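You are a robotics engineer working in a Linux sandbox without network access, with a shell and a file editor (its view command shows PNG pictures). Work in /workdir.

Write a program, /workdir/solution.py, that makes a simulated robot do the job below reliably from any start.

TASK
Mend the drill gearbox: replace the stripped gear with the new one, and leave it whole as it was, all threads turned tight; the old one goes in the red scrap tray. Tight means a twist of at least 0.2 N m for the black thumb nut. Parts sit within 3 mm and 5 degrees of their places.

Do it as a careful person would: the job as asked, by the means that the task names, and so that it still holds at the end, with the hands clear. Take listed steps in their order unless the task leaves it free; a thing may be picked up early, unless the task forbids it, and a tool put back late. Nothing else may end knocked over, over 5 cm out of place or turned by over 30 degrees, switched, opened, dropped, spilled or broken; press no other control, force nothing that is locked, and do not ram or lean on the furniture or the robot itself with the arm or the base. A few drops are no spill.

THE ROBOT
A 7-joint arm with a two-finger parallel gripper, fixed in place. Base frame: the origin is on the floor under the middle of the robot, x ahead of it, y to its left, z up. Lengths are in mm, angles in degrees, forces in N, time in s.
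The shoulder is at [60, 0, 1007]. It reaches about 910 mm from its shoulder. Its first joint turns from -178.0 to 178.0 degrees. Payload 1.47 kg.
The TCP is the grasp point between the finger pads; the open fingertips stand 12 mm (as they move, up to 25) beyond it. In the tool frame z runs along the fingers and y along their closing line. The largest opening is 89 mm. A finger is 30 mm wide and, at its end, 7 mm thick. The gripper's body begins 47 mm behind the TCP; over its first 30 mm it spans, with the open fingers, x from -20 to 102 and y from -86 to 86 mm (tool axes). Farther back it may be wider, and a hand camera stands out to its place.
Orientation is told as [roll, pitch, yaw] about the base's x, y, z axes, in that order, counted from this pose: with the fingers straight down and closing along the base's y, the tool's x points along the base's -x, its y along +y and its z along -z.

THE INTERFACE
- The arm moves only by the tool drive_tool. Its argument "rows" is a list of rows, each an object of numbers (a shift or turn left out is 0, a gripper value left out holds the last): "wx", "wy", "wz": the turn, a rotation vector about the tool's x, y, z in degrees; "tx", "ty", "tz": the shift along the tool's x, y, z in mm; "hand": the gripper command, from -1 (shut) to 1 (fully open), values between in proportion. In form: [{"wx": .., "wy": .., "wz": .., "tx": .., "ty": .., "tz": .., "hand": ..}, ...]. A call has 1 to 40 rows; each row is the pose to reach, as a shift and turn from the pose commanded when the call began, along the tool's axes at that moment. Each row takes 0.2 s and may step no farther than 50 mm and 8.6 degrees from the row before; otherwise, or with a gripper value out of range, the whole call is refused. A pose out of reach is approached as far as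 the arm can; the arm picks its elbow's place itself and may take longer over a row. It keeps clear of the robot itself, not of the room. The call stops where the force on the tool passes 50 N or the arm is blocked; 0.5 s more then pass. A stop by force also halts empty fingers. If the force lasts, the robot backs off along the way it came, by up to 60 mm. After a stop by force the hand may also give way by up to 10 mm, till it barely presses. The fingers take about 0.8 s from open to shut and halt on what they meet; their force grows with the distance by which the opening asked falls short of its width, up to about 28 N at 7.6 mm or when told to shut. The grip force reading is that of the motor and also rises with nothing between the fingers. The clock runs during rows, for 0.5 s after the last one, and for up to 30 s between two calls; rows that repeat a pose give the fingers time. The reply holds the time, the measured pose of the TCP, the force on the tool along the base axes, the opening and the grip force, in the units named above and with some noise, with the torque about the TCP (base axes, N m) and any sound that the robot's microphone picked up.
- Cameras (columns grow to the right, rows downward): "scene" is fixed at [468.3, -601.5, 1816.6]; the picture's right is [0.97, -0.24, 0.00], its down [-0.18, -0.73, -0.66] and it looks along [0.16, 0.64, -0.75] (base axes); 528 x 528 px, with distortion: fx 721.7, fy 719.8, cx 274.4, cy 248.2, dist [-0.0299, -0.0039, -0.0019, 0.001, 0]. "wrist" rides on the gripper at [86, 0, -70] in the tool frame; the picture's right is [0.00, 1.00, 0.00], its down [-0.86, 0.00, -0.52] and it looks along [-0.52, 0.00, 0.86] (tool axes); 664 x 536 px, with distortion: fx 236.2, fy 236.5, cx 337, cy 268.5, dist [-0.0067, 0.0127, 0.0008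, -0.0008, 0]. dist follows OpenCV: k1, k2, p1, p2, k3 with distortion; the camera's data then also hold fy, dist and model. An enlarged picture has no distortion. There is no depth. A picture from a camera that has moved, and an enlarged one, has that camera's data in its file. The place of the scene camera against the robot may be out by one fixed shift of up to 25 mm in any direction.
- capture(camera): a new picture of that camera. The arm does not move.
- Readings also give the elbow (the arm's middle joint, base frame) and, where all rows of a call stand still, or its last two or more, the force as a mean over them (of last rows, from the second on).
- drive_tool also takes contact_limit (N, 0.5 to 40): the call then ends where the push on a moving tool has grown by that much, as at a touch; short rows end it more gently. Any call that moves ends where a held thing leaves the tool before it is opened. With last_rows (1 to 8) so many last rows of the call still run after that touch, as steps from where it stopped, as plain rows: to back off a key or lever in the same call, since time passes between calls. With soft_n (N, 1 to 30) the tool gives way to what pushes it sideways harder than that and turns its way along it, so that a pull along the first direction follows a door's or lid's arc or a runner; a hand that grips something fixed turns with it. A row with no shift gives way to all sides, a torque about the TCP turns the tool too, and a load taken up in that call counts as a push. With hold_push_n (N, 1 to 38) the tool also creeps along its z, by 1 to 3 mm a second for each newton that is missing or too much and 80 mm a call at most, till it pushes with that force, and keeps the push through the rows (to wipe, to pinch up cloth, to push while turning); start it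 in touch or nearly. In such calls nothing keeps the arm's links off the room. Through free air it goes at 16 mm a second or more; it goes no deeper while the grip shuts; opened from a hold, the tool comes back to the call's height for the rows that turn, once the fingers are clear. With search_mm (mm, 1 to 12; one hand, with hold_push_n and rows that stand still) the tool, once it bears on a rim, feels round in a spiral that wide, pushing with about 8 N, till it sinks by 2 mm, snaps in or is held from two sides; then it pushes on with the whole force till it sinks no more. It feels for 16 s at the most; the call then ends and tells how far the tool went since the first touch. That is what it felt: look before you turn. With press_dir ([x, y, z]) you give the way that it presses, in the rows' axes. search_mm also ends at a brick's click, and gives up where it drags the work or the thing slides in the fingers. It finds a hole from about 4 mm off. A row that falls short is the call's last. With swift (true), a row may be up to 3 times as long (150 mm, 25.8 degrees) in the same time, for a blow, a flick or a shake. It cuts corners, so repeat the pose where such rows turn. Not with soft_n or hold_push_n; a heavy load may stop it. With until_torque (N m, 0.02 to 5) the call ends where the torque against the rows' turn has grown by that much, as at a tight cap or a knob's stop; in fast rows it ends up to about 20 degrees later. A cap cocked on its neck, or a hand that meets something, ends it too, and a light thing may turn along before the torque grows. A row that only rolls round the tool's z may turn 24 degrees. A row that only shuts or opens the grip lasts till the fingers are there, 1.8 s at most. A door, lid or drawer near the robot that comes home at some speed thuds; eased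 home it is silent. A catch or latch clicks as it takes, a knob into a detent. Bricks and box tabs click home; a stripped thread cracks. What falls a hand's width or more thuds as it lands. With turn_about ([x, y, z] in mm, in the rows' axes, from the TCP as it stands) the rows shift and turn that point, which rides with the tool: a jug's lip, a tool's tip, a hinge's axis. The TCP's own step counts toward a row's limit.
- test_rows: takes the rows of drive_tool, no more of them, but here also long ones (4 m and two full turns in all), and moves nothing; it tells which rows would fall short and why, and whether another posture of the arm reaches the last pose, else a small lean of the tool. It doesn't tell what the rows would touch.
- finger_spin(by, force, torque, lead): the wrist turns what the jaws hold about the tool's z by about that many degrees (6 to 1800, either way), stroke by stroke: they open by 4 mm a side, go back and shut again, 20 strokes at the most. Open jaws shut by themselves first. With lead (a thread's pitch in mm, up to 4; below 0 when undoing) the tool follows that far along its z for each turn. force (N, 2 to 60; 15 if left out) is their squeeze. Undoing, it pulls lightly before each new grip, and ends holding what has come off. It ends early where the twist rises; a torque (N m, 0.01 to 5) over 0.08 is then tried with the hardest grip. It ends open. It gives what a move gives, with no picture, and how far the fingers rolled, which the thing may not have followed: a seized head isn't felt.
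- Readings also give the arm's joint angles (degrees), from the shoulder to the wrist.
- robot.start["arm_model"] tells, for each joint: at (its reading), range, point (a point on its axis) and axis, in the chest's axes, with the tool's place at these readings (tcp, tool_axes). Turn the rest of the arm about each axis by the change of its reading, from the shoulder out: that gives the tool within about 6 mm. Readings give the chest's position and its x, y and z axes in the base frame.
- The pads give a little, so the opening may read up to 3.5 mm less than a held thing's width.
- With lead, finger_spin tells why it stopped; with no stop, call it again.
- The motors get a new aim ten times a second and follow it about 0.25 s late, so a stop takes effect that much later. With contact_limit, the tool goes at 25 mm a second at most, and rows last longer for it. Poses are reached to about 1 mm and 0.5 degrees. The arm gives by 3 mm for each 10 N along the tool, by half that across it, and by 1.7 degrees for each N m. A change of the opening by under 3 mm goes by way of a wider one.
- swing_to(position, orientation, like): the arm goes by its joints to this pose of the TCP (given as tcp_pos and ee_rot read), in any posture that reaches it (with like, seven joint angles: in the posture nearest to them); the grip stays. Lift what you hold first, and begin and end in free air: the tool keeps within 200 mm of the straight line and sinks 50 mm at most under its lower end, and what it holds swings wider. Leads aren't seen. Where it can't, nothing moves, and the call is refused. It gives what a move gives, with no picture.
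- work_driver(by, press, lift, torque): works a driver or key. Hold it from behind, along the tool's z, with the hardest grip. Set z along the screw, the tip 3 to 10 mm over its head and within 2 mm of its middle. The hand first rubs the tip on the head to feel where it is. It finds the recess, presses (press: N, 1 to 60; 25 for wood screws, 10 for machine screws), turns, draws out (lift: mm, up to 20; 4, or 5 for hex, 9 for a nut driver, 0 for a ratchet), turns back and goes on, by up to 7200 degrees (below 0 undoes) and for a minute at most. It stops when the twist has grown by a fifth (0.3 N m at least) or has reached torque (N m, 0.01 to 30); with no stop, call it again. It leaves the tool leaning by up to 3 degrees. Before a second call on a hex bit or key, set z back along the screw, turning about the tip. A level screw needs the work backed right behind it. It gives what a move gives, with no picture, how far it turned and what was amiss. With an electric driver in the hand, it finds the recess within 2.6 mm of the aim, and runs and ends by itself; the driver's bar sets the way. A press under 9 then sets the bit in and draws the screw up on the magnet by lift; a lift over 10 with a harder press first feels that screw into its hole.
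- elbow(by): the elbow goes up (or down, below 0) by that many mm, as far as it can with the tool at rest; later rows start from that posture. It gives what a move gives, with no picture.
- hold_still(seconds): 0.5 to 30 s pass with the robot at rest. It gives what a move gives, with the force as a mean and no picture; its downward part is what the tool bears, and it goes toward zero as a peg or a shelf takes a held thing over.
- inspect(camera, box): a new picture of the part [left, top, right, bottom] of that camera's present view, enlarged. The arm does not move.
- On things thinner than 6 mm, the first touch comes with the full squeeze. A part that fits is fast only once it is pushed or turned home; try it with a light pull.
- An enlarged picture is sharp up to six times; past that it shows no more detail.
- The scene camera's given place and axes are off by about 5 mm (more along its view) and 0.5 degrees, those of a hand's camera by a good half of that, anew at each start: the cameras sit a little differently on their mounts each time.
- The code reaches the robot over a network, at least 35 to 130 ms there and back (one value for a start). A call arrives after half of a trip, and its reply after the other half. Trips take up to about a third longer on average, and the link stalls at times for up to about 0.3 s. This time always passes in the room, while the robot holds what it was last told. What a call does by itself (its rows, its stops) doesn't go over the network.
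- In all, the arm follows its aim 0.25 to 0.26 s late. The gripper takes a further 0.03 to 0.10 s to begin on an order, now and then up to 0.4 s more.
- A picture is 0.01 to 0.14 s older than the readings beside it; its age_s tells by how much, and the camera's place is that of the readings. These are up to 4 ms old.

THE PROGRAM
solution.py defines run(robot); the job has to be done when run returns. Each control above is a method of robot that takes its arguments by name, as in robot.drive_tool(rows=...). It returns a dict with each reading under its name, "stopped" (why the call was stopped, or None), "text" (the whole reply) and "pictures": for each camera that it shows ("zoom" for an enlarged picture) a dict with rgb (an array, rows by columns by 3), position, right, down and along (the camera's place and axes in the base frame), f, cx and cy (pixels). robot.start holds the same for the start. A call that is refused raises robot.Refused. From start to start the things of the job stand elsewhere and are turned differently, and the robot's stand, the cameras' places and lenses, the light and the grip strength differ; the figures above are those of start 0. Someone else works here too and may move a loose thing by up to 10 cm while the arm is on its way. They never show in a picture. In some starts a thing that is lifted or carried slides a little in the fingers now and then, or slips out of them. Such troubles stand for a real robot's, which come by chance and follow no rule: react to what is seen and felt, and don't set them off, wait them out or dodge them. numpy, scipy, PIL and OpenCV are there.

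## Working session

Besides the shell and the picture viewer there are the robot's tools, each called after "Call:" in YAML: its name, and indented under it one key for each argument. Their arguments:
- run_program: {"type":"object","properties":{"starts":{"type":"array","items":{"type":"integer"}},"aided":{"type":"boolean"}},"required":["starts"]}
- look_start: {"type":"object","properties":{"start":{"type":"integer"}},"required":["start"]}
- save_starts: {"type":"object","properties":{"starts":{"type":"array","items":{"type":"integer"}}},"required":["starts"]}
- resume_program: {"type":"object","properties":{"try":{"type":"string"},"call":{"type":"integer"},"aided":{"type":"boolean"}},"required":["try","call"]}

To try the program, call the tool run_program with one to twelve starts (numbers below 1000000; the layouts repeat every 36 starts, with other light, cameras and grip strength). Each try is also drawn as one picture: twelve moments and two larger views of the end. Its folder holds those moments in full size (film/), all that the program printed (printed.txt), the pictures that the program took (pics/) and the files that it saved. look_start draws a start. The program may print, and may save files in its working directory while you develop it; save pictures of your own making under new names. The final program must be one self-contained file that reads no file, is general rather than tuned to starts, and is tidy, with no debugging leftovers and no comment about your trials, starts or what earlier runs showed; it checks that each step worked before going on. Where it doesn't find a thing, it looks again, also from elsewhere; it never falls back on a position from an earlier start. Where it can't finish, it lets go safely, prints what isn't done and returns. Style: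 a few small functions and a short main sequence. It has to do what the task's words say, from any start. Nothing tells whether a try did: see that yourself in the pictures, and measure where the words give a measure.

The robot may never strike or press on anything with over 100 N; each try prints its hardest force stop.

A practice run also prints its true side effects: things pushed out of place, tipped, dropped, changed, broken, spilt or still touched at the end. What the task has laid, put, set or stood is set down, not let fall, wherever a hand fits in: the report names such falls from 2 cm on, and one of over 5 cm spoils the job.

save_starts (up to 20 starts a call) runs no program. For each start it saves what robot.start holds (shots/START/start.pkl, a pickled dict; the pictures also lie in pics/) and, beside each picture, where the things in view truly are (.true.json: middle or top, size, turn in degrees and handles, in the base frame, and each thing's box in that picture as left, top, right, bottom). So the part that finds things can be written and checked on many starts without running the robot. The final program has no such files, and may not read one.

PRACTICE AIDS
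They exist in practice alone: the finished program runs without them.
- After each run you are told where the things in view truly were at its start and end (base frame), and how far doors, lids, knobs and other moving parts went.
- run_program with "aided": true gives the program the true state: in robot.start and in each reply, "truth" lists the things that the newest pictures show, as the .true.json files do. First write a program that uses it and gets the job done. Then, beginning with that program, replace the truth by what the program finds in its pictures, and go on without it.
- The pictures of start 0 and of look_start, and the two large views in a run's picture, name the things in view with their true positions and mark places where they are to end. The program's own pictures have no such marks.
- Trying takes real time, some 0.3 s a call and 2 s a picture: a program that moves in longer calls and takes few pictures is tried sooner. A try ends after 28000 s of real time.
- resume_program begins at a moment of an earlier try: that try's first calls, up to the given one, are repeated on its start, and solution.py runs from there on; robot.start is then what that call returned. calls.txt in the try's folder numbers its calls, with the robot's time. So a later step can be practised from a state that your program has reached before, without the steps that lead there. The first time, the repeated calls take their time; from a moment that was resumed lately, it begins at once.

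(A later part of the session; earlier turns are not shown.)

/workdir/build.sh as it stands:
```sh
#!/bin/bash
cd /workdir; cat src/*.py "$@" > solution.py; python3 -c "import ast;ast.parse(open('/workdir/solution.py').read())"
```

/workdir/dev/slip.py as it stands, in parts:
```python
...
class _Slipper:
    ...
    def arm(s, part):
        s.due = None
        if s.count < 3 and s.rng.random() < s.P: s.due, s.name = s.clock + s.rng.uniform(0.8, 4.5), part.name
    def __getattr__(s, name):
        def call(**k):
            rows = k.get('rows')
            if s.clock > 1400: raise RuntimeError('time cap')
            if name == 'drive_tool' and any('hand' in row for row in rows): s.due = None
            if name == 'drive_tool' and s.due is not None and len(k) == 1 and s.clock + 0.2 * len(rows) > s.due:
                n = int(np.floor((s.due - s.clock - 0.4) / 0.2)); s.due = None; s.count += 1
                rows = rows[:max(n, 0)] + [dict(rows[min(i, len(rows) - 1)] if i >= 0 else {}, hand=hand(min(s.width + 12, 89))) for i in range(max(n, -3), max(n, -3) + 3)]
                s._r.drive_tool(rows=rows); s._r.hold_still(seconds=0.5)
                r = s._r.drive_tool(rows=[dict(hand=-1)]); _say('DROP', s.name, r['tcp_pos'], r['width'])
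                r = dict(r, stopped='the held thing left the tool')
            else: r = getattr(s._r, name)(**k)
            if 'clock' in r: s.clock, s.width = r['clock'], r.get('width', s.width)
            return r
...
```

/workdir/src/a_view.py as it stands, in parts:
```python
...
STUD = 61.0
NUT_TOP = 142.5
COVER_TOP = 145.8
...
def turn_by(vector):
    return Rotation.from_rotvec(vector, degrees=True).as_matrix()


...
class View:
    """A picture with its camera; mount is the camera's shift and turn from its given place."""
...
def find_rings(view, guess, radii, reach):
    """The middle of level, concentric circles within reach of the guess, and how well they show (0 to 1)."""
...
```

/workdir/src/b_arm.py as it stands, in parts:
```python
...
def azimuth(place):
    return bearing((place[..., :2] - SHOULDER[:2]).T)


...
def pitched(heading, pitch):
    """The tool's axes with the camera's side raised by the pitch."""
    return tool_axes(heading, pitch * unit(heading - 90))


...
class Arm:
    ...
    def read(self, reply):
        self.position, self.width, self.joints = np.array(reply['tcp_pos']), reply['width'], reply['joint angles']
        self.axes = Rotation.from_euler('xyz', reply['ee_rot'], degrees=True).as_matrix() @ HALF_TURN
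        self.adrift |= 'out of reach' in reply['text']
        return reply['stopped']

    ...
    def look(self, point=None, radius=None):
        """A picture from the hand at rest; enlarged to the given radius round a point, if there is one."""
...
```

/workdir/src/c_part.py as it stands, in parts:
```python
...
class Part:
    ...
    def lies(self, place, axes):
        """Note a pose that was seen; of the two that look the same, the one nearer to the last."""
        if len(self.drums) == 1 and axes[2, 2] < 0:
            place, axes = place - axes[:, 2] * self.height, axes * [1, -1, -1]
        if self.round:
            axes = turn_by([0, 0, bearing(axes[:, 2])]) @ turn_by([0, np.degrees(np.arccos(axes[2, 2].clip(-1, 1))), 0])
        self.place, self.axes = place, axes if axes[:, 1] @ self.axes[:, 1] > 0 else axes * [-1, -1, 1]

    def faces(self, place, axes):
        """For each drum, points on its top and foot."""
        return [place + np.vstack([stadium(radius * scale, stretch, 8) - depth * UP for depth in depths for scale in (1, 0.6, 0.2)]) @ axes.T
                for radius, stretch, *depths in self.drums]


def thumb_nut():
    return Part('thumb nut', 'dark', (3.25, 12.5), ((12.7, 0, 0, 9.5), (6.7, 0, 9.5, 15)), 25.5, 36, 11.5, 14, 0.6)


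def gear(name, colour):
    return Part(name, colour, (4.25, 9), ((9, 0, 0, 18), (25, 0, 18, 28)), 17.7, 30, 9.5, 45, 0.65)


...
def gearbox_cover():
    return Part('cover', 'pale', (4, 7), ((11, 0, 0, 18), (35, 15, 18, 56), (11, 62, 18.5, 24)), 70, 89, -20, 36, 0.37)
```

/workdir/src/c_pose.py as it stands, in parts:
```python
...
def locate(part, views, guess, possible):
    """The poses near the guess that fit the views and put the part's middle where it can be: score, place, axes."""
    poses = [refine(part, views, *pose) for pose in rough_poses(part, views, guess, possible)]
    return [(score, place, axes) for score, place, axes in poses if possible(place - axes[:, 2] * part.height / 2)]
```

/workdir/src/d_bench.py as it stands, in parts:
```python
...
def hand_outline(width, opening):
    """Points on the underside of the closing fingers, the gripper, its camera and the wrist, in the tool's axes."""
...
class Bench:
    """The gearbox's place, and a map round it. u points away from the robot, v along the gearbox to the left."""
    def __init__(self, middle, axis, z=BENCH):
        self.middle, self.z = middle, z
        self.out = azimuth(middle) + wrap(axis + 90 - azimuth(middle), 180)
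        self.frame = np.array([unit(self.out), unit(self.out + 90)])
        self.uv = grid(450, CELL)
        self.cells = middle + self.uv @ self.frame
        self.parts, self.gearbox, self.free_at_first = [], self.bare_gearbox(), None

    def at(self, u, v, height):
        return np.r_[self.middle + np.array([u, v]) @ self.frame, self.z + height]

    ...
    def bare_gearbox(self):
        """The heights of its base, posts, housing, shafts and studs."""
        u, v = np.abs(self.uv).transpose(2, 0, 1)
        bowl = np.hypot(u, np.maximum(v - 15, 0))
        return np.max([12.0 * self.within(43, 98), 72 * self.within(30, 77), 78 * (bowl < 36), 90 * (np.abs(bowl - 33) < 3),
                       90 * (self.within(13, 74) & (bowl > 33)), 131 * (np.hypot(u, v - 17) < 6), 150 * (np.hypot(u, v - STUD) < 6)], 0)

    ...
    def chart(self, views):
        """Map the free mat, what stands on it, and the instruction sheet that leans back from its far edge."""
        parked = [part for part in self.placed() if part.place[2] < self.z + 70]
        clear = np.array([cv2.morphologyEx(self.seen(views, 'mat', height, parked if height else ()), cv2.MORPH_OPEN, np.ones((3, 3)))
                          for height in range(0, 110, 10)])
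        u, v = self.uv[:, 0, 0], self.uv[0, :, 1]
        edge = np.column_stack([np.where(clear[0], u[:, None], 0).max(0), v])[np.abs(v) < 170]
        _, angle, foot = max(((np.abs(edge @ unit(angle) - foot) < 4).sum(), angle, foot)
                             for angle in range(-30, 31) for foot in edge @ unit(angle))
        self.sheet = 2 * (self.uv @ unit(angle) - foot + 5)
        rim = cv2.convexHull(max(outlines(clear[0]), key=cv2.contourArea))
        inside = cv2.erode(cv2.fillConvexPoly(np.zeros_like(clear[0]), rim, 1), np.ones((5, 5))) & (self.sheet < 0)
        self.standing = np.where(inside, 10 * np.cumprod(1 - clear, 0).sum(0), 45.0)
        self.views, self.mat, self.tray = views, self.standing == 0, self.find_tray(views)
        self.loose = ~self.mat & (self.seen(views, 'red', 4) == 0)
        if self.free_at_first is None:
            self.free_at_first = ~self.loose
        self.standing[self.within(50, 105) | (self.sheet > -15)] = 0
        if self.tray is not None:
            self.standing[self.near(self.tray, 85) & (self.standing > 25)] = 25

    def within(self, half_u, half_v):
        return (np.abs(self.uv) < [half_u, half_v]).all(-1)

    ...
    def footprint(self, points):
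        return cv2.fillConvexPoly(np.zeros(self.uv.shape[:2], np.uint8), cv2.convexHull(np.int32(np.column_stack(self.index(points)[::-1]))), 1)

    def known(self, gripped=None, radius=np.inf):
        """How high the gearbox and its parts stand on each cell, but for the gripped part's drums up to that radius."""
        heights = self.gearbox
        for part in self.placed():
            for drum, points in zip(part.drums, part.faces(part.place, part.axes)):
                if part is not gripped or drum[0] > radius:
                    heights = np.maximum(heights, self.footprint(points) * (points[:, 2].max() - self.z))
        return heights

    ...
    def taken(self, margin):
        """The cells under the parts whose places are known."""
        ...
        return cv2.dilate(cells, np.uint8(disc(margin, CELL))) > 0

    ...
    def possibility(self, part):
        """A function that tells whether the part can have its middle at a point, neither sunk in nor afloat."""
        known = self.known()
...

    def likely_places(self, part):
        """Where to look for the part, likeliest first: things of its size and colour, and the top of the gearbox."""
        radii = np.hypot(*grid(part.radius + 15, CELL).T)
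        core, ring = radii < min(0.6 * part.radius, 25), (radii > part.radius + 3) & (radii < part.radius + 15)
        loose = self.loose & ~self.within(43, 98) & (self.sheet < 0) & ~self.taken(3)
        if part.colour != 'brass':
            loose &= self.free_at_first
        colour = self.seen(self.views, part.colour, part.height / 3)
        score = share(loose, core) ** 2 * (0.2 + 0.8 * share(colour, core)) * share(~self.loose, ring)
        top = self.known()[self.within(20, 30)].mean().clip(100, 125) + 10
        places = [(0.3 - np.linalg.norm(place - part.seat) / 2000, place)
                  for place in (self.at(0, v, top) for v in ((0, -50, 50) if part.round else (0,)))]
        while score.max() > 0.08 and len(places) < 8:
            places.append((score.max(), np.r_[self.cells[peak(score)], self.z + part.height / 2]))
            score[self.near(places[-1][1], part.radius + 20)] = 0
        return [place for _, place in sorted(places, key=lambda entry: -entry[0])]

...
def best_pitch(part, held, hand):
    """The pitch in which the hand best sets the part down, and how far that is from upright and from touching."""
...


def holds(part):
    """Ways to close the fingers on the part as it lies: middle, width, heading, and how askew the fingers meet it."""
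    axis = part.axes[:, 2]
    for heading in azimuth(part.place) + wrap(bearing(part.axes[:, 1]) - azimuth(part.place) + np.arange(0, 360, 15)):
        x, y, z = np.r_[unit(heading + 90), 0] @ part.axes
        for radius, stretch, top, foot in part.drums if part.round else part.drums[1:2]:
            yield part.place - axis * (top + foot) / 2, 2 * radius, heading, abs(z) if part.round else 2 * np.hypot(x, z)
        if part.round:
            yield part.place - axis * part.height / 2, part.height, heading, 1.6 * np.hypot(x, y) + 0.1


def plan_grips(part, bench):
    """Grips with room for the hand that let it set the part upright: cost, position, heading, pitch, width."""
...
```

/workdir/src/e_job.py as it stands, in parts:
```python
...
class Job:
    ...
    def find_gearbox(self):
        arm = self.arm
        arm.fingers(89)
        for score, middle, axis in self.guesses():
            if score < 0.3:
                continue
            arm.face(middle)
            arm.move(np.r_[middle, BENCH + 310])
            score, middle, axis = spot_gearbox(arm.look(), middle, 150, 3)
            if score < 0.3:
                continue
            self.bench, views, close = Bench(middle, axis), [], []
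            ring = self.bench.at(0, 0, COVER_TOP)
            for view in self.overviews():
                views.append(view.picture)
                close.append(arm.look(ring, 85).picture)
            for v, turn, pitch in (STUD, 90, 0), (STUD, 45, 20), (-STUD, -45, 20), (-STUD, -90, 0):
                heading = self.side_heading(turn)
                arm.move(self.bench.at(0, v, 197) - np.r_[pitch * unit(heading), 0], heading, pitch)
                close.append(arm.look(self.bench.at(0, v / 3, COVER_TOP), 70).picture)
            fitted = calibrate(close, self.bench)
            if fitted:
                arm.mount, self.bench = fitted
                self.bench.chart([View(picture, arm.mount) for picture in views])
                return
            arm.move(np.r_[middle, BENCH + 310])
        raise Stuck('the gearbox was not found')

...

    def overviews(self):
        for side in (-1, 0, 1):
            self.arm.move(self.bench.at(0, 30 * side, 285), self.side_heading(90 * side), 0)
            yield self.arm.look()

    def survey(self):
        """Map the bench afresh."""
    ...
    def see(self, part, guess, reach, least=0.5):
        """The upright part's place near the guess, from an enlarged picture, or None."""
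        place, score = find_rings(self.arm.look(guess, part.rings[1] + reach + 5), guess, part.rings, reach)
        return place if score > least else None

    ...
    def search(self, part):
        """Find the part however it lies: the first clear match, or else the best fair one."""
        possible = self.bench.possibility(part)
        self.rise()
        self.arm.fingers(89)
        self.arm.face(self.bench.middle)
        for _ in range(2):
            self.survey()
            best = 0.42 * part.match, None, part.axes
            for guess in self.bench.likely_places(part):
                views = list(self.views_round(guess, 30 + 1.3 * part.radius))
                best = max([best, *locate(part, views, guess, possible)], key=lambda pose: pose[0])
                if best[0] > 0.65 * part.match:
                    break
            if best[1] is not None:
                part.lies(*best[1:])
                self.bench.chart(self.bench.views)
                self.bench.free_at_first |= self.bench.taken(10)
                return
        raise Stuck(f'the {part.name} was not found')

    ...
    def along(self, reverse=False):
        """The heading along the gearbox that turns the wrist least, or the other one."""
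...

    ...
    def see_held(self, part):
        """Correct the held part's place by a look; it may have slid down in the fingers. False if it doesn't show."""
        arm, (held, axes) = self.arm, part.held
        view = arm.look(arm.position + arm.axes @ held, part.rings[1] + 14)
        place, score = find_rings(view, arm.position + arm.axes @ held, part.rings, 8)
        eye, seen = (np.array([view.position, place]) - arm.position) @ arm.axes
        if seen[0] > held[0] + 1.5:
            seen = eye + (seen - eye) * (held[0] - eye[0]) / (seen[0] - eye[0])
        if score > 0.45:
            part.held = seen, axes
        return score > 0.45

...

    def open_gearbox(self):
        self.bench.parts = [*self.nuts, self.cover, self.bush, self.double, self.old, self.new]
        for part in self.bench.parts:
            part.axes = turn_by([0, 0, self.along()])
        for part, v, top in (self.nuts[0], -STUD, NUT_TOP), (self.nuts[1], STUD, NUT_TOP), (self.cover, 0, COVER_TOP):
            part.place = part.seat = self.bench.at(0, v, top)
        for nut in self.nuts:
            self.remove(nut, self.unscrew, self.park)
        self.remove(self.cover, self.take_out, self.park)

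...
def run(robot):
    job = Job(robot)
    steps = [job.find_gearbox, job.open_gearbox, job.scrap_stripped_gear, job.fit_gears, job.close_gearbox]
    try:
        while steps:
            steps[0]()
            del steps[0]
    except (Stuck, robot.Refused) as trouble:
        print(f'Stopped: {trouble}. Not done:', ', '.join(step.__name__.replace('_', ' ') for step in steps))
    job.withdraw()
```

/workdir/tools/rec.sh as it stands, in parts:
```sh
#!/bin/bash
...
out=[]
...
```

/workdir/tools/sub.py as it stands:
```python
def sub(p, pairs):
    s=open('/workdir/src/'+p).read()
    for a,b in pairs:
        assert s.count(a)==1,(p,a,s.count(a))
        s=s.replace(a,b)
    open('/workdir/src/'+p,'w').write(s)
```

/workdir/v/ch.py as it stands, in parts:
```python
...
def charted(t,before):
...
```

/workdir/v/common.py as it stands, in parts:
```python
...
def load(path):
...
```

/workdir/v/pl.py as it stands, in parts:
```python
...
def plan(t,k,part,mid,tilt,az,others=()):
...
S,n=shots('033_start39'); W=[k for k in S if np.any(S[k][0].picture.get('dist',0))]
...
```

View /workdir/view/m.png

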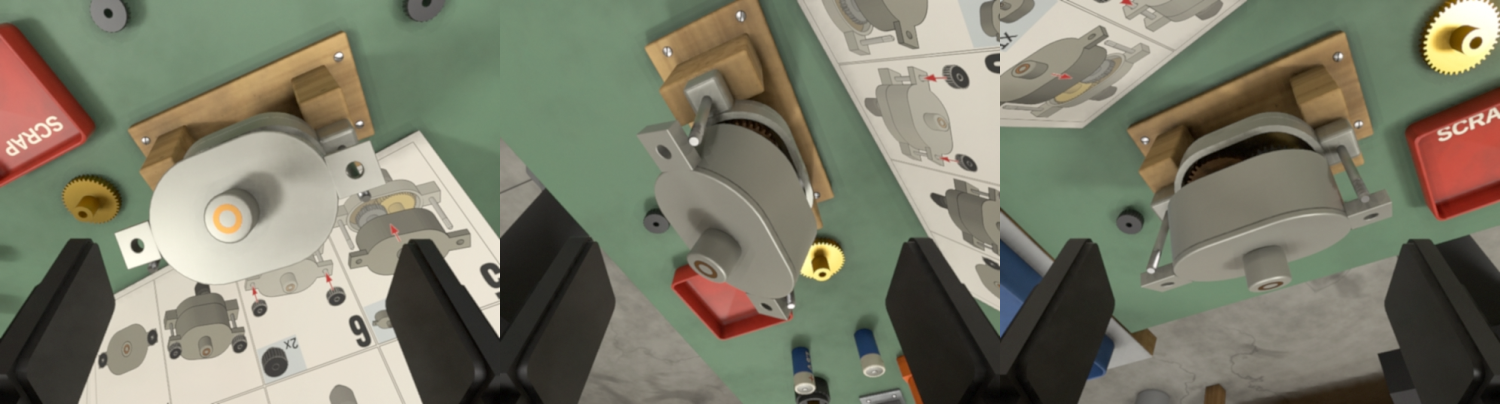

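```bash
cd /workdir && cp -r src src_v3 && cat > /tmp/e.py <<'E'
exec(open('/workdir/tools/sub.py').read())
sub('c_part.py',[('''    def faces(self, place, axes):''','''    def sight(self, view, guess, reach):
        """The upright part's place near the guess, and how well it shows; glare can hide the ring on the cover's knob."""
        place, score = find_rings(view, guess, self.rings, reach)
        if score < 0.6 and not self.round:
            rim, clearness = find_rings(view, guess, [10.5], reach)
            return (place, score) if score > clearness - 0.3 else (rim, clearness - 0.3)
        return place, score

    def faces(self, place, axes):'''),
("17.7, 30, 9.5, 45, 0.65)","17.7, 30, 9.5, 45, 0.75)")])
sub('d_bench.py',[
("self.parts, self.gearbox, self.free_at_first = [], self.bare_gearbox(), None","self.parts, self.gearbox, self.foreign = [], self.bare_gearbox(), np.zeros(self.uv.shape[:2], bool)"),
("""                          for height in range(0, 110, 10)])
""","""                          for height in range(0, 110, 10)])
        clear[0] &= clear[1]
"""),
("""        if self.free_at_first is None:
            self.free_at_first = ~self.loose
""",""),
("""                    heights = np.maximum(heights, self.footprint(points) * (points[:, 2].max() - self.z))
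""","""                    top = points[points[:, 2].argmax()]
                    below = ((self.cells - top[:2]) @ part.axes[:2, 2] / part.axes[2, 2]).clip(0)
                    heights = np.maximum(heights, self.footprint(points) * (top[2] - below - self.z))
"""),
("""        loose = self.loose & ~self.within(43, 98) & (self.sheet < 0) & ~self.taken(3)
        if part.colour != 'brass':
            loose &= self.free_at_first
""","""        loose = self.loose & ~self.foreign & ~self.within(43, 98) & (self.sheet < 0) & ~self.taken(3)
"""),
("""        for radius, stretch, top, foot in part.drums if part.round else part.drums[1:2]:
            yield part.place - axis * (top + foot) / 2, 2 * radius, heading, abs(z) if part.round else 2 * np.hypot(x, z)
""","""        for radius, stretch, top, foot in part.drums:
            yield part.place - axis * (top + foot) / 2, 2 * radius, heading, 2 * np.hypot(x, z) if stretch else abs(z)
"""),
])
sub('e_job.py',[
("""            self.bench, views, close = Bench(middle, axis), [], []
            ring = self.bench.at(0, 0, COVER_TOP)
            for view in self.overviews():
                views.append(view.picture)
                close.append(arm.look(ring, 85).picture)
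""","""            self.bench = Bench(middle, axis)
            close = [view.picture for view in self.overviews(self.bench.at(0, 0, COVER_TOP), 85)]
"""),
("""                self.bench.chart([View(picture, arm.mount) for picture in views])
""",""),
("""    def overviews(self):
""","""    def overviews(self, *enlarged):
"""),
("""            yield self.arm.look()

    def survey""","""            yield self.arm.look(*enlarged)

    def survey"""),
("place, score = find_rings(self.arm.look(guess, part.rings[1] + reach + 5), guess, part.rings, reach)","place, score = part.sight(self.arm.look(guess, part.rings[1] + reach + 5), guess, reach)"),
("place, score = find_rings(view, arm.position + arm.axes @ held, part.rings, 8)","place, score = part.sight(view, arm.position + arm.axes @ held, 8)"),
("if best[0] > 0.65 * part.match:","if best[0] > 0.85 * part.match:"),
("""                self.bench.free_at_first |= self.bench.taken(10)
""",""),
("""    def open_gearbox(self):
        self.bench.parts = [*self.nuts, self.cover, self.bush, self.double, self.old, self.new]
        for part in self.bench.parts:
            part.axes = turn_by([0, 0, self.along()])
        for part, v, top in (self.nuts[0], -STUD, NUT_TOP), (self.nuts[1], STUD, NUT_TOP), (self.cover, 0, COVER_TOP):
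            part.place = part.seat = self.bench.at(0, v, top)
""","""    def find_new_gear(self):
        \"\"\"Take stock of the parts and find the new gear; whatever else stands on the mat is none of the job's.\"\"\"
        bench = self.bench
        bench.parts = [*self.nuts, self.cover, self.bush, self.double, self.old, self.new]
        for part in bench.parts:
            part.seat, part.axes = bench.at(0, 0, COVER_TOP), turn_by([0, 0, self.along()])
        for part, v, top in (self.nuts[0], -STUD, NUT_TOP), (self.nuts[1], STUD, NUT_TOP), (self.cover, 0, COVER_TOP):
            part.place = part.seat = bench.at(0, v, top)
        self.search(self.new)
        bench.foreign = bench.loose & ~bench.taken(10)

    def open_gearbox(self):
"""),
("steps = [job.find_gearbox, job.open_gearbox,","steps = [job.find_gearbox, job.find_new_gear, job.open_gearbox,"),
("except (Stuck, robot.Refused) as trouble:","except (Stuck, Dropped, robot.Refused) as trouble:"),
])
E
python3 /tmp/e.py; cat > v/pl2.py <<'E'
exec(open('/workdir/v/pl.py').read().split("for az in")[0])
b,S,wide=charted('034_start74',180)
part=gearbox_cover(); part.axes=np.eye(3)
views=[S[k][0] for k in (180,183,186,189)]
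best=max(locate(part,views,b.at(0,0,112),b.possibility(part)),key=lambda p:p[0]); print(best[0],best[1],best[2][:,2])
part.lies(*best[1:]); b.parts=[part]; b.chart(b.views); t0=time.time(); P=sorted(plan_grips(part,b),key=lambda p:p[0]); print(len(P),time.time()-t0)
for p in P[:4]:
    A=pitched(p[2],p[3]); print('  ',round(p[0]),p[1],round(p[2]-azimuth(p[1])),p[3],p[4],best_pitch(part,(A.T@(part.place-p[1]),A.T@part.axes),hand_outline(p[4],p[4]+16)))
b,S,wide=charted('034_start75',159); n=thumb_nut(); n.seat=b.at(0,61,142); print(b.likely_places(n))
plan('034_start75',159,thumb_nut(),(523,259,753),90,60)
E
python3 v/pl2.py; python3 v/pl.py
```

```text
0.24377141248505652 [640.69 228.82 892.91] [-0.42 -0.01  0.91]
70 0.2345106601715088
   30 [635.11 229.01 900.97] -22 30 22 (np.int64(5), np.float64(0.7681045029861401))
   30 [632.48 229.04 903.48] -23 0 22 (np.int64(-25), np.float64(0.7681045029861401))
   32 [628.04 229.1  899.74] -23 15 22 (np.int64(-10), np.float64(0.7681045029870891))
   33 [645.5  228.87 906.97] -22 30 22 (np.int64(5), np.float64(0.7681045029861401))
[array([ 675.45, -142.14,  747.04]), array([ 579.47, -138.73,  747.04]), array([521.15, 257.52, 747.04]), array([ 588.28, -183.77,  747.04]), array([ 558.21, -198.64,  747.04]), array([665.24, 279.91, 849.54]), array([665.03, 229.91, 849.54]), array([664.82, 179.91, 849.54])]
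034_start75 460 0.8
   26 [529.   269.38 769.01] 30 -30 25.4 (np.int64(45), np.float64(18.507572412022085))
   36 [523.8  260.38 775.01] 31 -30 25.4 (np.int64(45), np.float64(26.992853786260653))
   36 [522.8  258.65 771.54] 31 -30 25.4 (np.int64(45), np.float64(29.821280911006873))
033_start47 0 0.7
033_start47 0 0.3
033_start47 0 0.6
033_start47 0 0.6
033_start45 491 1.1
   16 [462.   465.   805.74] -109 0 22 (np.int64(0), np.float64(0.0))
   16 [462.   465.   805.74] -94 0 22 (np.int64(0), np.float64(0.0))
   16 [462.   465.   805.74] -79 0 22 (np.int64(0), np.float64(0.0))
033_start39 84 0.8
   241 [721.17 -24.91 778.05] 77 -30 13.4 (np.int64(45), np.float64(109.21857115411504))
   245 [721.3  -25.13 769.92] 77 -30 25.4 (np.int64(45), np.float64(110.97975550408388))
   252 [718.2  -30.95 769.27] 63 -15 25.4 (np.int64(45), np.float64(125.78202062303886))
033_start39 157 0.9
   207 [661.84 -35.71 768.83] -42 45 25.4 (np.int64(-30), np.float64(107.75841790373862))
   217 [663.38 -34.53 768.83] -57 45 25.4 (np.int64(-30), np.float64(107.06426930195873))
   219 [660.66 -37.25 768.83] -26 45 25.4 (np.int64(-30), np.float64(107.84215751361434))
033_start39 211 1.0
   205 [518.79 234.63 768.83] 93 45 25.4 (np.int64(-30), np.float64(106.99385878780323))
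   214 [515.51 241.78 769.92] 32 -30 25.4 (np.int64(45), np.float64(110.77438781500753))
   218 [515.3  241.87 769.92] 47 -30 25.4 (np.int64(45), np.float64(110.9797555040839))
033_start39 214 1.1
   214 [511.68 288.65 769.92] 12 -30 25.4 (np.int64(45), np.float64(110.89304419842061))
   214 [511.51 288.78 769.92] 27 -30 25.4 (np.int64(45), np.float64(110.77438781500759))
   217 [514.79 281.63 768.83] 88 45 25.4 (np.int64(-30), np.float64(106.9938587878033))
033_start39 82 0.7
   208 [582.92 315.13 768.83] -16 45 25.4 (np.int64(-30), np.float64(108.82768608253754))
   209 [582.67 317.05 768.83] -31 45 25.4 (np.int64(-30), np.float64(108.72522601671574))
   209 [582.92 318.97 768.83] -46 45 25.4 (np.int64(-30), np.float64(108.6996510029814))
033_start39 55 0.6
   209 [589.67 320.05 768.83] -31 45 25.4 (np.int64(-30), np.float64(108.72522601671574))
   211 [589.92 321.97 768.83] -46 45 25.4 (np.int64(-30), np.float64(108.69965100298138))
   219 [591.84 325.29 768.83] -76 45 25.4 (np.int64(-30), np.float64(107.75841790373858))
```

```bash
cd /workdir && sed -i "s/if name == 'drive_tool' and any('hand' in row for row in rows): s.due = None/if s.width < 3 or name == 'drive_tool' and any('hand' in row for row in rows): s.due = None/; s/s.clock > 1400/s.clock > 1800/" dev/slip.py && ./build.sh dev/slip.py dev/dbg.py && rm -rf runs/031_* runs/033_* runs/02[0-9]_*/film
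```

```text
(no output)
```

Call:
run_program:
  starts: [74,75,81,84,85,86,87,88,89,90,91,48]
  aided: true

```text
start 74: the program ran to its end; ended at 1001 s after 525 calls; force stops 0; side effects: none; picture: runs/035_start74/film.png
truly, at the start (base frame, mm): new gear middle [670.0, 58.0, 754.0], turned -96.0 degrees; gearbox cover middle [665.0, 230.0, 858.0], turned -90.0 degrees; black thumb nut middle [665.0, 291.0, 875.0], turned -90.0 degrees; black thumb nut middle [665.0, 169.0, 875.0], turned -90.0 degrees; scrap top [565.0, 50.0, 744.0], turned -87.0 degrees
truly, at the end (base frame, mm): gearbox cover middle [665.0, 231.0, 858.0], turned -91.0 degrees; black thumb nut middle [665.0, 291.0, 875.0], turned -154.0 degrees; black thumb nut middle [665.0, 169.0, 875.0], turned 27.0 degrees; stripped gear middle [563.0, 50.0, 758.0], turned -167.0 degrees; scrap top [565.0, 50.0, 744.0], turned -87.0 degrees; red scrap tray middle [565.0, 50.0, 752.0], turned -87.0 degrees; gearbox leaflet middle [858.0, 173.0, 873.0], turned -79.0 degrees; dry cell middle [590.0, -110.0, 765.0], turned -65.0 degrees

start 75: the program ran to its end; ended at 1297 s after 654 calls; force stops 0; side effects: none; picture: runs/035_start75/film.png
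truly, at the start (base frame, mm): new gear middle [732.0, 18.0, 754.0], turned -97.0 degrees; gearbox cover middle [665.0, 230.0, 858.0], turned -90.0 degrees; black thumb nut middle [665.0, 291.0, 875.0], turned -90.0 degrees; black thumb nut middle [665.0, 169.0, 875.0], turned -90.0 degrees; scrap top [565.0, 50.0, 744.0], turned -87.0 degrees; red scrap tray middle [565.0, 50.0, 752.0], turned -87.0 degrees
truly, at the end (base frame, mm): gearbox cover middle [666.0, 230.0, 858.0], turned -90.0 degrees; black thumb nut middle [665.0, 291.0, 875.0], turned -94.0 degrees; black thumb nut middle [665.0, 169.0, 875.0], turned -75.0 degrees; stripped gear middle [562.0, 49.0, 758.0], turned 174.0 degrees; scrap top [565.0, 50.0, 744.0], turned -87.0 degrees; red scrap tray middle [565.0, 50.0, 752.0], turned -87.0 degrees; dry cell middle [590.0, -110.0, 765.0], turned -65.0 degrees

start 81: the program ran to its end; ended at 783 s after 440 calls; force stops 0; side effects: none; picture: runs/035_start81/film.png
truly, at the start (base frame, mm): new gear middle [628.0, 153.0, 754.0], turned 71.0 degrees; gearbox cover middle [565.0, 280.0, 858.0], turned -90.0 degrees; black thumb nut middle [565.0, 341.0, 875.0], turned -90.0 degrees; black thumb nut middle [565.0, 219.0, 875.0], turned -90.0 degrees; scrap top [507.0, 125.0, 744.0], turned -103.0 degrees
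truly, at the end (base frame, mm): gearbox cover middle [565.0, 280.0, 858.0], turned -91.0 degrees; black thumb nut middle [565.0, 341.0, 875.0], turned -104.0 degrees; black thumb nut middle [565.0, 219.0, 875.0], turned -152.0 degrees; stripped gear middle [504.0, 124.0, 758.0], turned -164.0 degrees; scrap top [508.0, 125.0, 744.0], turned -103.0 degrees; red scrap tray middle [508.0, 125.0, 752.0], turned -103.0 degrees; gearbox leaflet middle [777.0, 193.0, 873.0], turned -90.0 degrees; dry cell middle [490.0, -60.0, 765.0], turned -65.0 degrees

start 84: the program ran to its end; ended at 1198 s after 593 calls; force stops 0; side effects: none; picture: runs/035_start84/film.png
truly, at the start (base frame, mm): new gear middle [722.0, -45.0, 754.0], turned 170.0 degrees; gearbox cover middle [615.0, 130.0, 858.0], turned -90.0 degrees; black thumb nut middle [615.0, 191.0, 875.0], turned -90.0 degrees; black thumb nut middle [615.0, 69.0, 875.0], turned -90.0 degrees; scrap top [515.0, -50.0, 744.0], turned -87.0 degrees; red scrap tray middle [515.0, -50.0, 752.0], turned -87.0 degrees; dry cell middle [540.0, -210.0, 765.0], turned -65.0 degrees; dry cell middle [630.0, -205.0, 765.0], turned -90.0 degrees
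truly, at the end (base frame, mm): gearbox cover middle [616.0, 131.0, 858.0], turned -90.0 degrees; black thumb nut middle [615.0, 191.0, 875.0], turned -54.0 degrees; black thumb nut middle [615.0, 69.0, 875.0], turned -86.0 degrees; stripped gear middle [513.0, -47.0, 758.0], turned 173.0 degrees; scrap top [515.0, -50.0, 744.0], turned -87.0 degrees; red scrap tray middle [515.0, -50.0, 752.0], turned -87.0 degrees; dry cell middle [540.0, -210.0, 765.0], turned -65.0 degrees

start 85: the program ran to its end; ended at 818 s after 443 calls; force stops 1, the hardest at 50 N; side effects: none; picture: runs/035_start85/film.png
truly, at the start (base frame, mm): new gear middle [319.0, 637.0, 754.0], turned 146.0 degrees; gearbox cover middle [378.0, 491.0, 858.0], turned -45.0 degrees; black thumb nut middle [335.0, 535.0, 875.0], turned -45.0 degrees; black thumb nut middle [421.0, 448.0, 875.0], turned -45.0 degrees; scrap top [435.0, 293.0, 744.0], turned -42.0 degrees; red scrap tray middle [435.0, 293.0, 752.0], turned -42.0 degrees; dry cell middle [566.0, 198.0, 765.0], turned -20.0 degrees; dry cell middle [626.0, 265.0, 765.0], turned -45.0 degrees
truly, at the end (base frame, mm): gearbox cover middle [379.0, 493.0, 858.0], turned -45.0 degrees; black thumb nut middle [335.0, 535.0, 875.0], turned 27.0 degrees; black thumb nut middle [421.0, 448.0, 875.0], turned 106.0 degrees; stripped gear middle [432.0, 294.0, 758.0], turned -142.0 degrees; scrap top [435.0, 294.0, 744.0], turned -42.0 degrees; red scrap tray middle [435.0, 294.0, 752.0], turned -42.0 degrees; gearbox leaflet middle [559.0, 678.0, 873.0], turned -45.0 degrees; dry cell middle [566.0, 198.0, 765.0], turned -20.0 degrees

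start 86: the program ran to its end; ended at 785 s after 442 calls; force stops 0; side effects: none; picture: runs/035_start86/film.png
truly, at the start (base frame, mm): new gear middle [708.0, -54.0, 754.0], turned -164.0 degrees; gearbox cover middle [665.0, 130.0, 858.0], turned -90.0 degrees; black thumb nut middle [665.0, 191.0, 875.0], turned -90.0 degrees; black thumb nut middle [665.0, 69.0, 875.0], turned -90.0 degrees; scrap top [565.0, -50.0, 744.0], turned -87.0 degrees; red scrap tray middle [565.0, -50.0, 752.0], turned -87.0 degrees
truly, at the end (base frame, mm): gearbox cover middle [666.0, 130.0, 858.0], turned -90.0 degrees; black thumb nut middle [665.0, 191.0, 875.0], turned -88.0 degrees; black thumb nut middle [665.0, 69.0, 875.0], turned 77.0 degrees; stripped gear middle [563.0, -50.0, 758.0], turned 170.0 degrees; scrap top [565.0, -50.0, 744.0], turned -87.0 degrees; red scrap tray middle [565.0, -50.0, 752.0], turned -87.0 degrees; gearbox leaflet middle [927.0, 61.0, 873.0], turned -84.0 degrees; dry cell middle [590.0, -210.0, 765.0], turned -65.0 degrees

start 87: the program ran to its end; ended at 538 s after 276 calls; force stops 0; side effects: none; picture: runs/035_start87/film.png
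truly, at the start (base frame, mm): new gear middle [589.0, 14.0, 754.0], turned 64.0 degrees; gearbox cover middle [715.0, 130.0, 858.0], turned -90.0 degrees; black thumb nut middle [715.0, 191.0, 875.0], turned -90.0 degrees; black thumb nut middle [715.0, 69.0, 875.0], turned -90.0 degrees; scrap top [832.0, -28.0, 744.0], turned -74.0 degrees
truly, at the end (base frame, mm): new gear middle [589.0, 14.0, 754.0], turned 64.0 degrees; double gear middle [715.0, 112.0, 837.0], turned -89.0 degrees; nylon bush middle [589.0, 100.0, 746.0], turned 112.0 degrees; gearbox cover middle [600.0, 220.0, 768.0], turned -49.0 degrees; black thumb nut middle [674.0, 304.0, 747.0], turned -121.0 degrees; black thumb nut middle [685.0, -20.0, 747.0], turned -56.0 degrees; stripped gear middle [715.0, 146.0, 832.0], turned -90.0 degrees; scrap top [832.0, -28.0, 744.0], turned -74.0 degrees; red scrap tray middle [832.0, -28.0, 752.0], turned -74.0 degrees; dry cell middle [640.0, -210.0, 765.0], turned -65.0 degrees
Stopped: . Not done: scrap stripped gear, fit gears, close gearbox

start 88: the program ran to its end; ended at 1447 s after 742 calls; force stops 0; side effects: none; picture: runs/035_start88/film.png
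truly, at the start (base frame, mm): new gear middle [719.0, 33.0, 754.0], turned 102.0 degrees; gearbox cover middle [665.0, 180.0, 858.0], turned -90.0 degrees; black thumb nut middle [665.0, 241.0, 875.0], turned -90.0 degrees; black thumb nut middle [665.0, 119.0, 875.0], turned -90.0 degrees; scrap top [565.0, 0.0, 744.0], turned -87.0 degrees
truly, at the end (base frame, mm): gearbox cover middle [665.0, 180.0, 858.0], turned -91.0 degrees; black thumb nut middle [665.0, 241.0, 875.0], turned -147.0 degrees; black thumb nut middle [665.0, 119.0, 875.0], turned 85.0 degrees; stripped gear middle [563.0, 0.0, 758.0], turned 180.0 degrees; scrap top [566.0, 0.0, 744.0], turned -87.0 degrees; red scrap tray middle [566.0, 0.0, 752.0], turned -87.0 degrees; dry cell middle [590.0, -160.0, 765.0], turned -65.0 degrees

start 89: the program ran to its end; ended at 779 s after 428 calls; force stops 0; side effects: none; picture: runs/035_start89/film.png
truly, at the start (base frame, mm): new gear middle [778.0, 16.0, 754.0], turned -48.0 degrees; gearbox cover middle [665.0, 130.0, 858.0], turned -90.0 degrees; black thumb nut middle [665.0, 191.0, 875.0], turned -90.0 degrees; black thumb nut middle [665.0, 69.0, 875.0], turned -90.0 degrees; scrap top [565.0, -50.0, 744.0], turned -87.0 degrees; red scrap tray middle [565.0, -50.0, 752.0], turned -87.0 degrees; dry cell middle [590.0, -210.0, 765.0], turned -65.0 degrees
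truly, at the end (base frame, mm): gearbox cover middle [665.0, 131.0, 858.0], turned -91.0 degrees; black thumb nut middle [665.0, 191.0, 875.0], turned -84.0 degrees; black thumb nut middle [665.0, 69.0, 875.0], turned 58.0 degrees; stripped gear middle [565.0, -47.0, 758.0], turned 176.0 degrees; scrap top [565.0, -50.0, 744.0], turned -87.0 degrees; red scrap tray middle [565.0, -50.0, 752.0], turned -87.0 degrees; dry cell middle [590.0, -210.0, 765.0], turned -65.0 degrees

start 90: the program ran to its end; ended at 1106 s after 590 calls; force stops 0; side effects: none; picture: runs/035_start90/film.png
truly, at the start (base frame, mm): new gear middle [652.0, 91.0, 754.0], turned -151.0 degrees; gearbox cover middle [565.0, 80.0, 858.0], turned -90.0 degrees; black thumb nut middle [565.0, 141.0, 875.0], turned -90.0 degrees; black thumb nut middle [565.0, 19.0, 875.0], turned -90.0 degrees; scrap top [465.0, -100.0, 744.0], turned -87.0 degrees; red scrap tray middle [465.0, -100.0, 752.0], turned -87.0 degrees; dry cell middle [490.0, -260.0, 765.0], turned -65.0 degrees
truly, at the end (base frame, mm): gearbox cover middle [566.0, 81.0, 858.0], turned -90.0 degrees; black thumb nut middle [565.0, 141.0, 875.0], turned -40.0 degrees; black thumb nut middle [565.0, 19.0, 875.0], turned 148.0 degrees; stripped gear middle [464.0, -98.0, 758.0], turned 166.0 degrees; scrap top [465.0, -100.0, 744.0], turned -87.0 degrees; red scrap tray middle [465.0, -100.0, 752.0], turned -87.0 degrees; gearbox leaflet middle [833.0, 105.0, 873.0], turned -99.0 degrees; dry cell middle [490.0, -260.0, 765.0], turned -65.0 degrees

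start 91: the program ran to its end; ended at 1042 s after 547 calls; force stops 0; side effects: none; picture: runs/035_start91/film.png
truly, at the start (base frame, mm): new gear middle [623.0, -107.0, 754.0], turned -4.0 degrees; gearbox cover middle [565.0, 80.0, 858.0], turned -90.0 degrees; black thumb nut middle [565.0, 141.0, 875.0], turned -90.0 degrees; black thumb nut middle [565.0, 19.0, 875.0], turned -90.0 degrees; scrap top [465.0, -100.0, 744.0], turned -87.0 degrees; red scrap tray middle [465.0, -100.0, 752.0], turned -87.0 degrees; dry cell middle [490.0, -260.0, 765.0], turned -65.0 degrees; dry cell middle [580.0, -255.0, 765.0], turned -90.0 degrees
truly, at the end (base frame, mm): gearbox cover middle [566.0, 80.0, 858.0], turned -90.0 degrees; black thumb nut middle [565.0, 141.0, 875.0], turned -3.0 degrees; black thumb nut middle [565.0, 19.0, 875.0], turned -158.0 degrees; stripped gear middle [464.0, -101.0, 758.0], turned 166.0 degrees; scrap top [466.0, -100.0, 744.0], turned -87.0 degrees; red scrap tray middle [466.0, -100.0, 752.0], turned -87.0 degrees; dry cell middle [490.0, -260.0, 765.0], turned -65.0 degrees

start 48: the program ran to its end; ended at 752 s after 403 calls; force stops 0; side effects: none; picture: runs/035_start48/film.png
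truly, at the start (base frame, mm): new gear middle [722.0, -45.0, 754.0], turned 170.0 degrees; gearbox cover middle [615.0, 130.0, 858.0], turned -90.0 degrees; black thumb nut middle [615.0, 191.0, 875.0], turned -90.0 degrees; black thumb nut middle [615.0, 69.0, 875.0], turned -90.0 degrees; scrap top [515.0, -50.0, 744.0], turned -87.0 degrees; red scrap tray middle [515.0, -50.0, 752.0], turned -87.0 degrees; dry cell middle [540.0, -210.0, 765.0], turned -65.0 degrees; dry cell middle [630.0, -205.0, 765.0], turned -90.0 degrees; lamp head middle [525.0, -300.0, 758.0], turned 90.0 degrees
truly, at the end (base frame, mm): gearbox cover middle [616.0, 130.0, 858.0], turned -90.0 degrees; black thumb nut middle [615.0, 191.0, 875.0], turned -54.0 degrees; black thumb nut middle [615.0, 69.0, 875.0], turned -163.0 degrees; stripped gear middle [514.0, -47.0, 758.0], turned 173.0 degrees; scrap top [516.0, -50.0, 744.0], turned -87.0 degrees; red scrap tray middle [516.0, -50.0, 752.0], turned -87.0 degrees; dry cell middle [540.0, -210.0, 765.0], turned -65.0 degrees
```

```bash
cd /workdir; tools/rec.sh $(cd runs; ls -d 035_*) | sed -E 's/( \| seated True)+$//; s/L-[0-9.]+@[^|]*\| //g; s/! (park|fetch) Dropped\(\) \| //g' | cut -c1-420; grep -n -B12 "! scrap_stripped" runs/035_start87/log.txt | cut -c1-200
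```

```text
== 035_start48
L0.77@722,-46,754 t2 | 
DROP cover [614.7, 130.4, 950.9] 0.0 | seated True | 
DROP bush [614.9, 146.7, 949.4] 0.0 | ! park Dropped()
== 035_start74
L0.77@670,57,754 t3 | 
DROP nut [664.4, 169.1, 950.3] 0.0 | seated False | L0.69@664,169,881 t4 | relay | 
DROP cover [664.7, 231.1, 928.1] 0.0 | seated True | seated True | 
DROP double gear [732.4, 21.6, 904.6] 0.1 | seated False | L0.38@732,22,759 t2 | L-0.11@672,252,835 t27
== 035_start75
L0.75@731,18,755 t2 | 
DROP nut [664.8, 170.5, 952.0] 0.1 | seated False | L0.52@825,288,749 t18 | relay | 
DROP nut [825.0, 288.4, 822.9] 0.0 | seated False | L0.77@817,351,749 t179 | relay | L0.61@567,287,747 t178 | relay | L0.33@515,335,754 t88 | L0.08@668,240,872 t156 | relay | L0.46@569,309,748 t9 | L0.08@668,240,872 t155 | 
DROP bush [664.4, 245.6, 950.2] 0.1 | ! park Dropped()
== 035_start81
L0.78@627,152,754 t2 | 
DROP double gear [564.9, 261.2, 914.1] 0.0 | seated True | 
DROP stripped gear [553.6, 260.8, 949.8] 0.1 | seated True | 
DROP new gear [608.9, 195.9, 950.2] 0.0 | seated False | L0.75@647,126,754 t2
== 035_start84
L0.77@722,-45,754 t2 | 
DROP nut [617.5, 58.1, 951.3] 0.0 | seated False | L0.86@612,101,876 t180 | relay | L0.36@709,55,754 t88 | L0.11@619,140,872 t155 | L0.24@618,199,870 t43 | relay | L0.50@635,-31,749 t13 | L0.11@619,140,872 t155 | L0.19@617,198,870 t37 | 
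DROP cover [615.4, 130.4, 951.5] 0.0 | seated True | 
DROP bush [615.1, 146.4, 950.7] 0.1 | ! park Dropped()
== 035_start85
L0.76@319,638,752 t3 | 
DROP nut [336.0, 534.5, 949.5] 0.1 | seated False | L0.63@335,535,881 t3 | relay | #200 drive 15 {'contact_limit': 4} t 403.8 p [294.0, 398.4, 765.3] F [-1.3, 0.4, 1.2] Tz 0.01 w 19.0 q [6, -40 | 
DROP stripped gear [366.6, 502.8, 903.7] 0.2
== 035_start86
L0.76@708,-55,754 t2 | 
DROP double gear [665.6, 110.9, 914.6] 0.0 | seated True | 
DROP stripped gear [665.4, 146.5, 949.8] 0.1 | seated True | seated True | seated True | seated True | 
DROP cover [607.3, 156.2, 950.2] 0.0 | seated False | L0.35@566,194,769 t1
== 035_start87
L0.75@589,13,754 t2 | 
DROP nut [672.7, 279.4, 950.2] 0.0 | seated False | L0.53@686,253,747 t6 | 
DROP nut [685.8, 252.8, 948.9] 0.2 | seated False | L0.56@690,252,748 t5 | relay
== 035_start88
L0.78@719,33,753 t1 | 
DROP double gear [665.9, 162.1, 948.1] 0.0 | seated True | seated True | seated True | 
DROP bush [646.5, 298.6, 950.5] 0.0 | seated False | L0.70@608,383,748 t90 | L0.20@507,280,771 t79 | L0.14@515,225,754 t115 | L0.12@653,168,835 t90 | L0.10@663,245,835 t89 | relay | L0.94@660,357,745 t1 | seated True | seated True | seated True | 
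DROP nut [609.2, 320.5, 881.1] 0.0 | seated False | L0.65@582,294,746 t178 | relay | L0.33@514,287,752 t90 | L0.08@669,188,872 t158 | relay | L0.49@563,253,746 t11 | L0.00@668,192,871 t46 | L-1.00@665,130,867 t0
== 035_start89
L0.78@778,16,753 t1 | 
DROP stripped gear [664.0, 145.7, 947.9] 0.0 | seated True | seated True | 
DROP double gear [664.2, 110.7, 924.2] 0.0 | seated True | seated True | 
DROP cover [548.4, 183.7, 949.0] 0.0 | seated False | L0.37@549,181,767 t1
== 035_start90
L0.79@651,91,754 t2 | 
DROP bush [564.6, 97.4, 951.6] 0.0 | seated True | 
DROP stripped gear [563.0, 95.5, 950.3] 0.0 | seated True | seated True | 
DROP double gear [565.8, 63.1, 950.5] 0.0 | seated False | L0.28@662,93,757 t19 | relay | L0.53@695,169,759 t45 | relay | L0.36@672,229,759 t3 | L-0.05@573,102,834 t147
== 035_start91
L0.77@624,-107,752 t1 | seated True | seated True | seated True | 
DROP cover [645.0, 69.8, 949.3] 0.2 | seated False | L0.41@655,99,767 t11 | relay | relay | < grip False | L0.36@594,284,767 t2 | relay | seated True | seated True | 
DROP nut [584.6, 167.1, 948.3] 0.0 | seated False | L0.54@607,194,747 t7 | relay
351-        #269 drive 1  t 529.2 p [715.4, 111.5, 950.1] r [-0.1, 0.1, -89.9] F [-0.5, 0.2, -0.4] Tz -0.01 w 28.0 q [14, -76] 
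352-        > grip (., double gear, [715.11 111.72 865.37], 15.50) 
353-          #270 drive 3  t 530.3 p [715.9, 111.0, 883.9] r [-0.1, 0.0, -89.9] F [-0.2, 1.0, -0.1] Tz 0.02 w 28.0 q [14, -75] 
354-          #271 drive 4 {'contact_limit': 6} t 531.7 p [715.1, 111.4, 864.4] r [-0.2, 0.0, -89.9] F [1.1, -0.3, 0.5] Tz -0.02 w 28.0 q [14, -75] 
355-          #272 drive 1  t 532.9 p [715.0, 111.6, 865.3] r [-0.1, 0.0, -89.9] F [-0.1, -0.6, 0.0] Tz 0.03 w 16.1 q [14, -75] 
356-        < grip True
357-      #273 drive 7  t 534.8 p [715.3, 111.8, 914.2] r [-0.1, 0.1, -89.9] F [0.3, -0.4, -0.3] Tz 0.0 w 0.0 q [14, -76] 
358-    ! take_out Dropped()
359-    > seated (., double gear) 
360-      #274 drive 2  t 535.6 p [715.5, 111.7, 914.8] r [-0.1, 0.0, -89.9] F [-0.7, -0.4, 0.2] Tz 0.02 w 0.0 q [14, -76] stopped in row 2: the held thing left the tool; the commanded pose is now t
361-    ! seated Dropped()
362-  ! remove Dropped()
363:! scrap_stripped_gear Dropped()
```

```bash
cd /workdir && n=$(grep -n "#200 drive" runs/035_start85/log.txt | cut -d: -f1); sed -n "$((n-14)),$((n+6))p" runs/035_start85/log.txt | cut -c1-260; python3 - <<'E'
import pickle
c=pickle.load(open('/workdir/runs/035_start85/calls.pkl','rb'))
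for k in (199,200): print(c[k-1][2]['text'][:900]); print()
E
grep -l "passed its" runs/0[23]*/log.txt; grep -h "passed its" runs/0[23]*/log.txt | cut -c1-200
```

```text
        #191 drive 1  t 387.5 p [367.0, 503.9, 948.9] r [0.1, -0.2, -45.0] F [-0.2, 0.3, -0.4] Tz -0.03 w 88.5 q [11, -73] 
        #192 drive 1  t 388.9 p [367.0, 503.9, 949.0] r [0.1, -0.2, -45.0] F [-0.4, 0.4, -0.4] Tz 0.0 w 29.6 q [11, -73] 
        > grip (., bush, [366.9  503.01 872.16], 18.90) 
          #193 drive 3  t 390.1 p [367.2, 502.8, 884.7] r [0.1, -0.2, -45.0] F [-0.2, -0.3, 0.4] Tz 0.01 w 29.6 q [8, -73] 
          #194 drive 3 {'contact_limit': 6} t 391.2 p [366.2, 503.1, 871.0] r [0.1, -0.2, -45.0] F [0.1, -0.9, 0.9] Tz 0.01 w 29.6 q [8, -73] 
          #195 drive 1  t 392.2 p [366.9, 503.1, 870.9] r [0.1, -0.2, -45.0] F [-0.9, -0.7, -0.3] Tz 0.0 w 19.0 q [8, -73] 
        < grip True
      #196 drive 3  t 393.4 p [367.1, 502.7, 890.9] r [0.1, -0.2, -45.0] F [0.8, 0.5, 0.1] Tz -0.01 w 19.0 q [9, -73] 
    > park (., bush) 
      = best_pose (., <(1103, 3)>, <(19,)>, 0.00, <(870, 3)>, <(1103,)>) -> (24, [293.73 398.18 765.03], 102.07)
      > lower (., bush, [293.73 398.18 765.03], 102.07, 0.00, 12) 
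        #197 drive 3  t 397.4 p [366.1, 502.5, 948.2] r [0.1, -0.2, -45.0] F [0.2, 0.5, -0.2] Tz 0.03 w 19.0 q [10, -74] 
        #198 drive 5  t 399.1 p [293.9, 398.2, 948.5] r [-0.3, -0.2, -77.9] F [-0.2, 0.6, 0.3] Tz 0.01 w 19.0 q [8, -43] 
        #199 drive 4  t 400.5 p [294.3, 397.8, 824.5] r [0.2, 0.0, -77.8] F [-0.5, -0.5, -0.8] Tz 0.04 w 19.0 q [9, -41] 
        #200 drive 15 {'contact_limit': 4} t 403.8 p [294.0, 398.4, 765.3] r [0.1, -0.1, -77.8] F [-1.3, 0.4, 1.2] Tz 0.01 w 19.0 q [6, -40] stopped in row 14: the force on the tool passed its limit at 50 N (the read
        #201 drive 1  t 404.9 p [294.0, 398.4, 765.3] r [0.1, -0.1, -77.8] F [-0.2, 0.3, 0.2] Tz 0.01 w 33.0 q [6, -40] 
      < lower True
  > remove (., double gear, take_out, park) 
    > take_out (., double gear) 
      > grip_seated (., double gear, 135.10) 
        #202 drive 8  t 407.1 p [294.1, 399.9, 949.4] r [0.1, -0.1, -77.8] F [0.5, -0.7, -0.3] Tz 0.02 w 33.0 q [8, -42] 
clock: 400.5
tcp_pos: [294.3, 397.8, 824.5]
ee_rot: [0.2, 0.0, -77.8]
ft_force: [-0.5, -0.5, -0.8]
wrist_torque: [0.0, 0.01, 0.04]
width: 19.0
grasp_force: 27.8
joint angles: [50.9, 11.0, 8.7, 129.4, -2.8, 39.6, -40.6]
elbow: [118.8, 90.4, 1285.1]
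joints allow a turn about the tool's z of: [220.0, -140.0]
chest position: [-0.1, -0.0, 1006.9]
chest axes: [[1.0, 0.0, 0.0], [0.0, 1.0, 0.0], [0.0, 0.0, 1.0]]

clock: 403.8
tcp_pos: [294.0, 398.4, 765.3]
ee_rot: [0.1, -0.1, -77.8]
ft_force: [-1.3, 0.4, 1.2]
wrist_torque: [0.01, 0.03, 0.01]
width: 19.0
grasp_force: 27.7
joint angles: [53.7, 19.0, 5.7, 130.4, -3.9, 30.7, -39.8]
elbow: [143.3, 122.4, 1267.6]
joints allow a turn about the tool's z of: [260.0, -170.0]
chest position: [-0.1, -0.0, 1006.9]
chest axes: [[1.0, 0.0, 0.0], [0.0, 1.0, 0.0], [0.0, 0.0, 1.0]]
stops so far: 1, the hardest at 50 N
stopped in row 14: the force on the tool passed its limit at 50 N (the readings are from after the stop); the commanded pose is now the measured one

runs/035_start85/log.txt
        #200 drive 15 {'contact_limit': 4} t 403.8 p [294.0, 398.4, 765.3] r [0.1, -0.1, -77.8] F [-1.3, 0.4, 1.2] Tz 0.01 w 19.0 q [6, -40] stopped in row 14: the force on the tool passed its limit a
```

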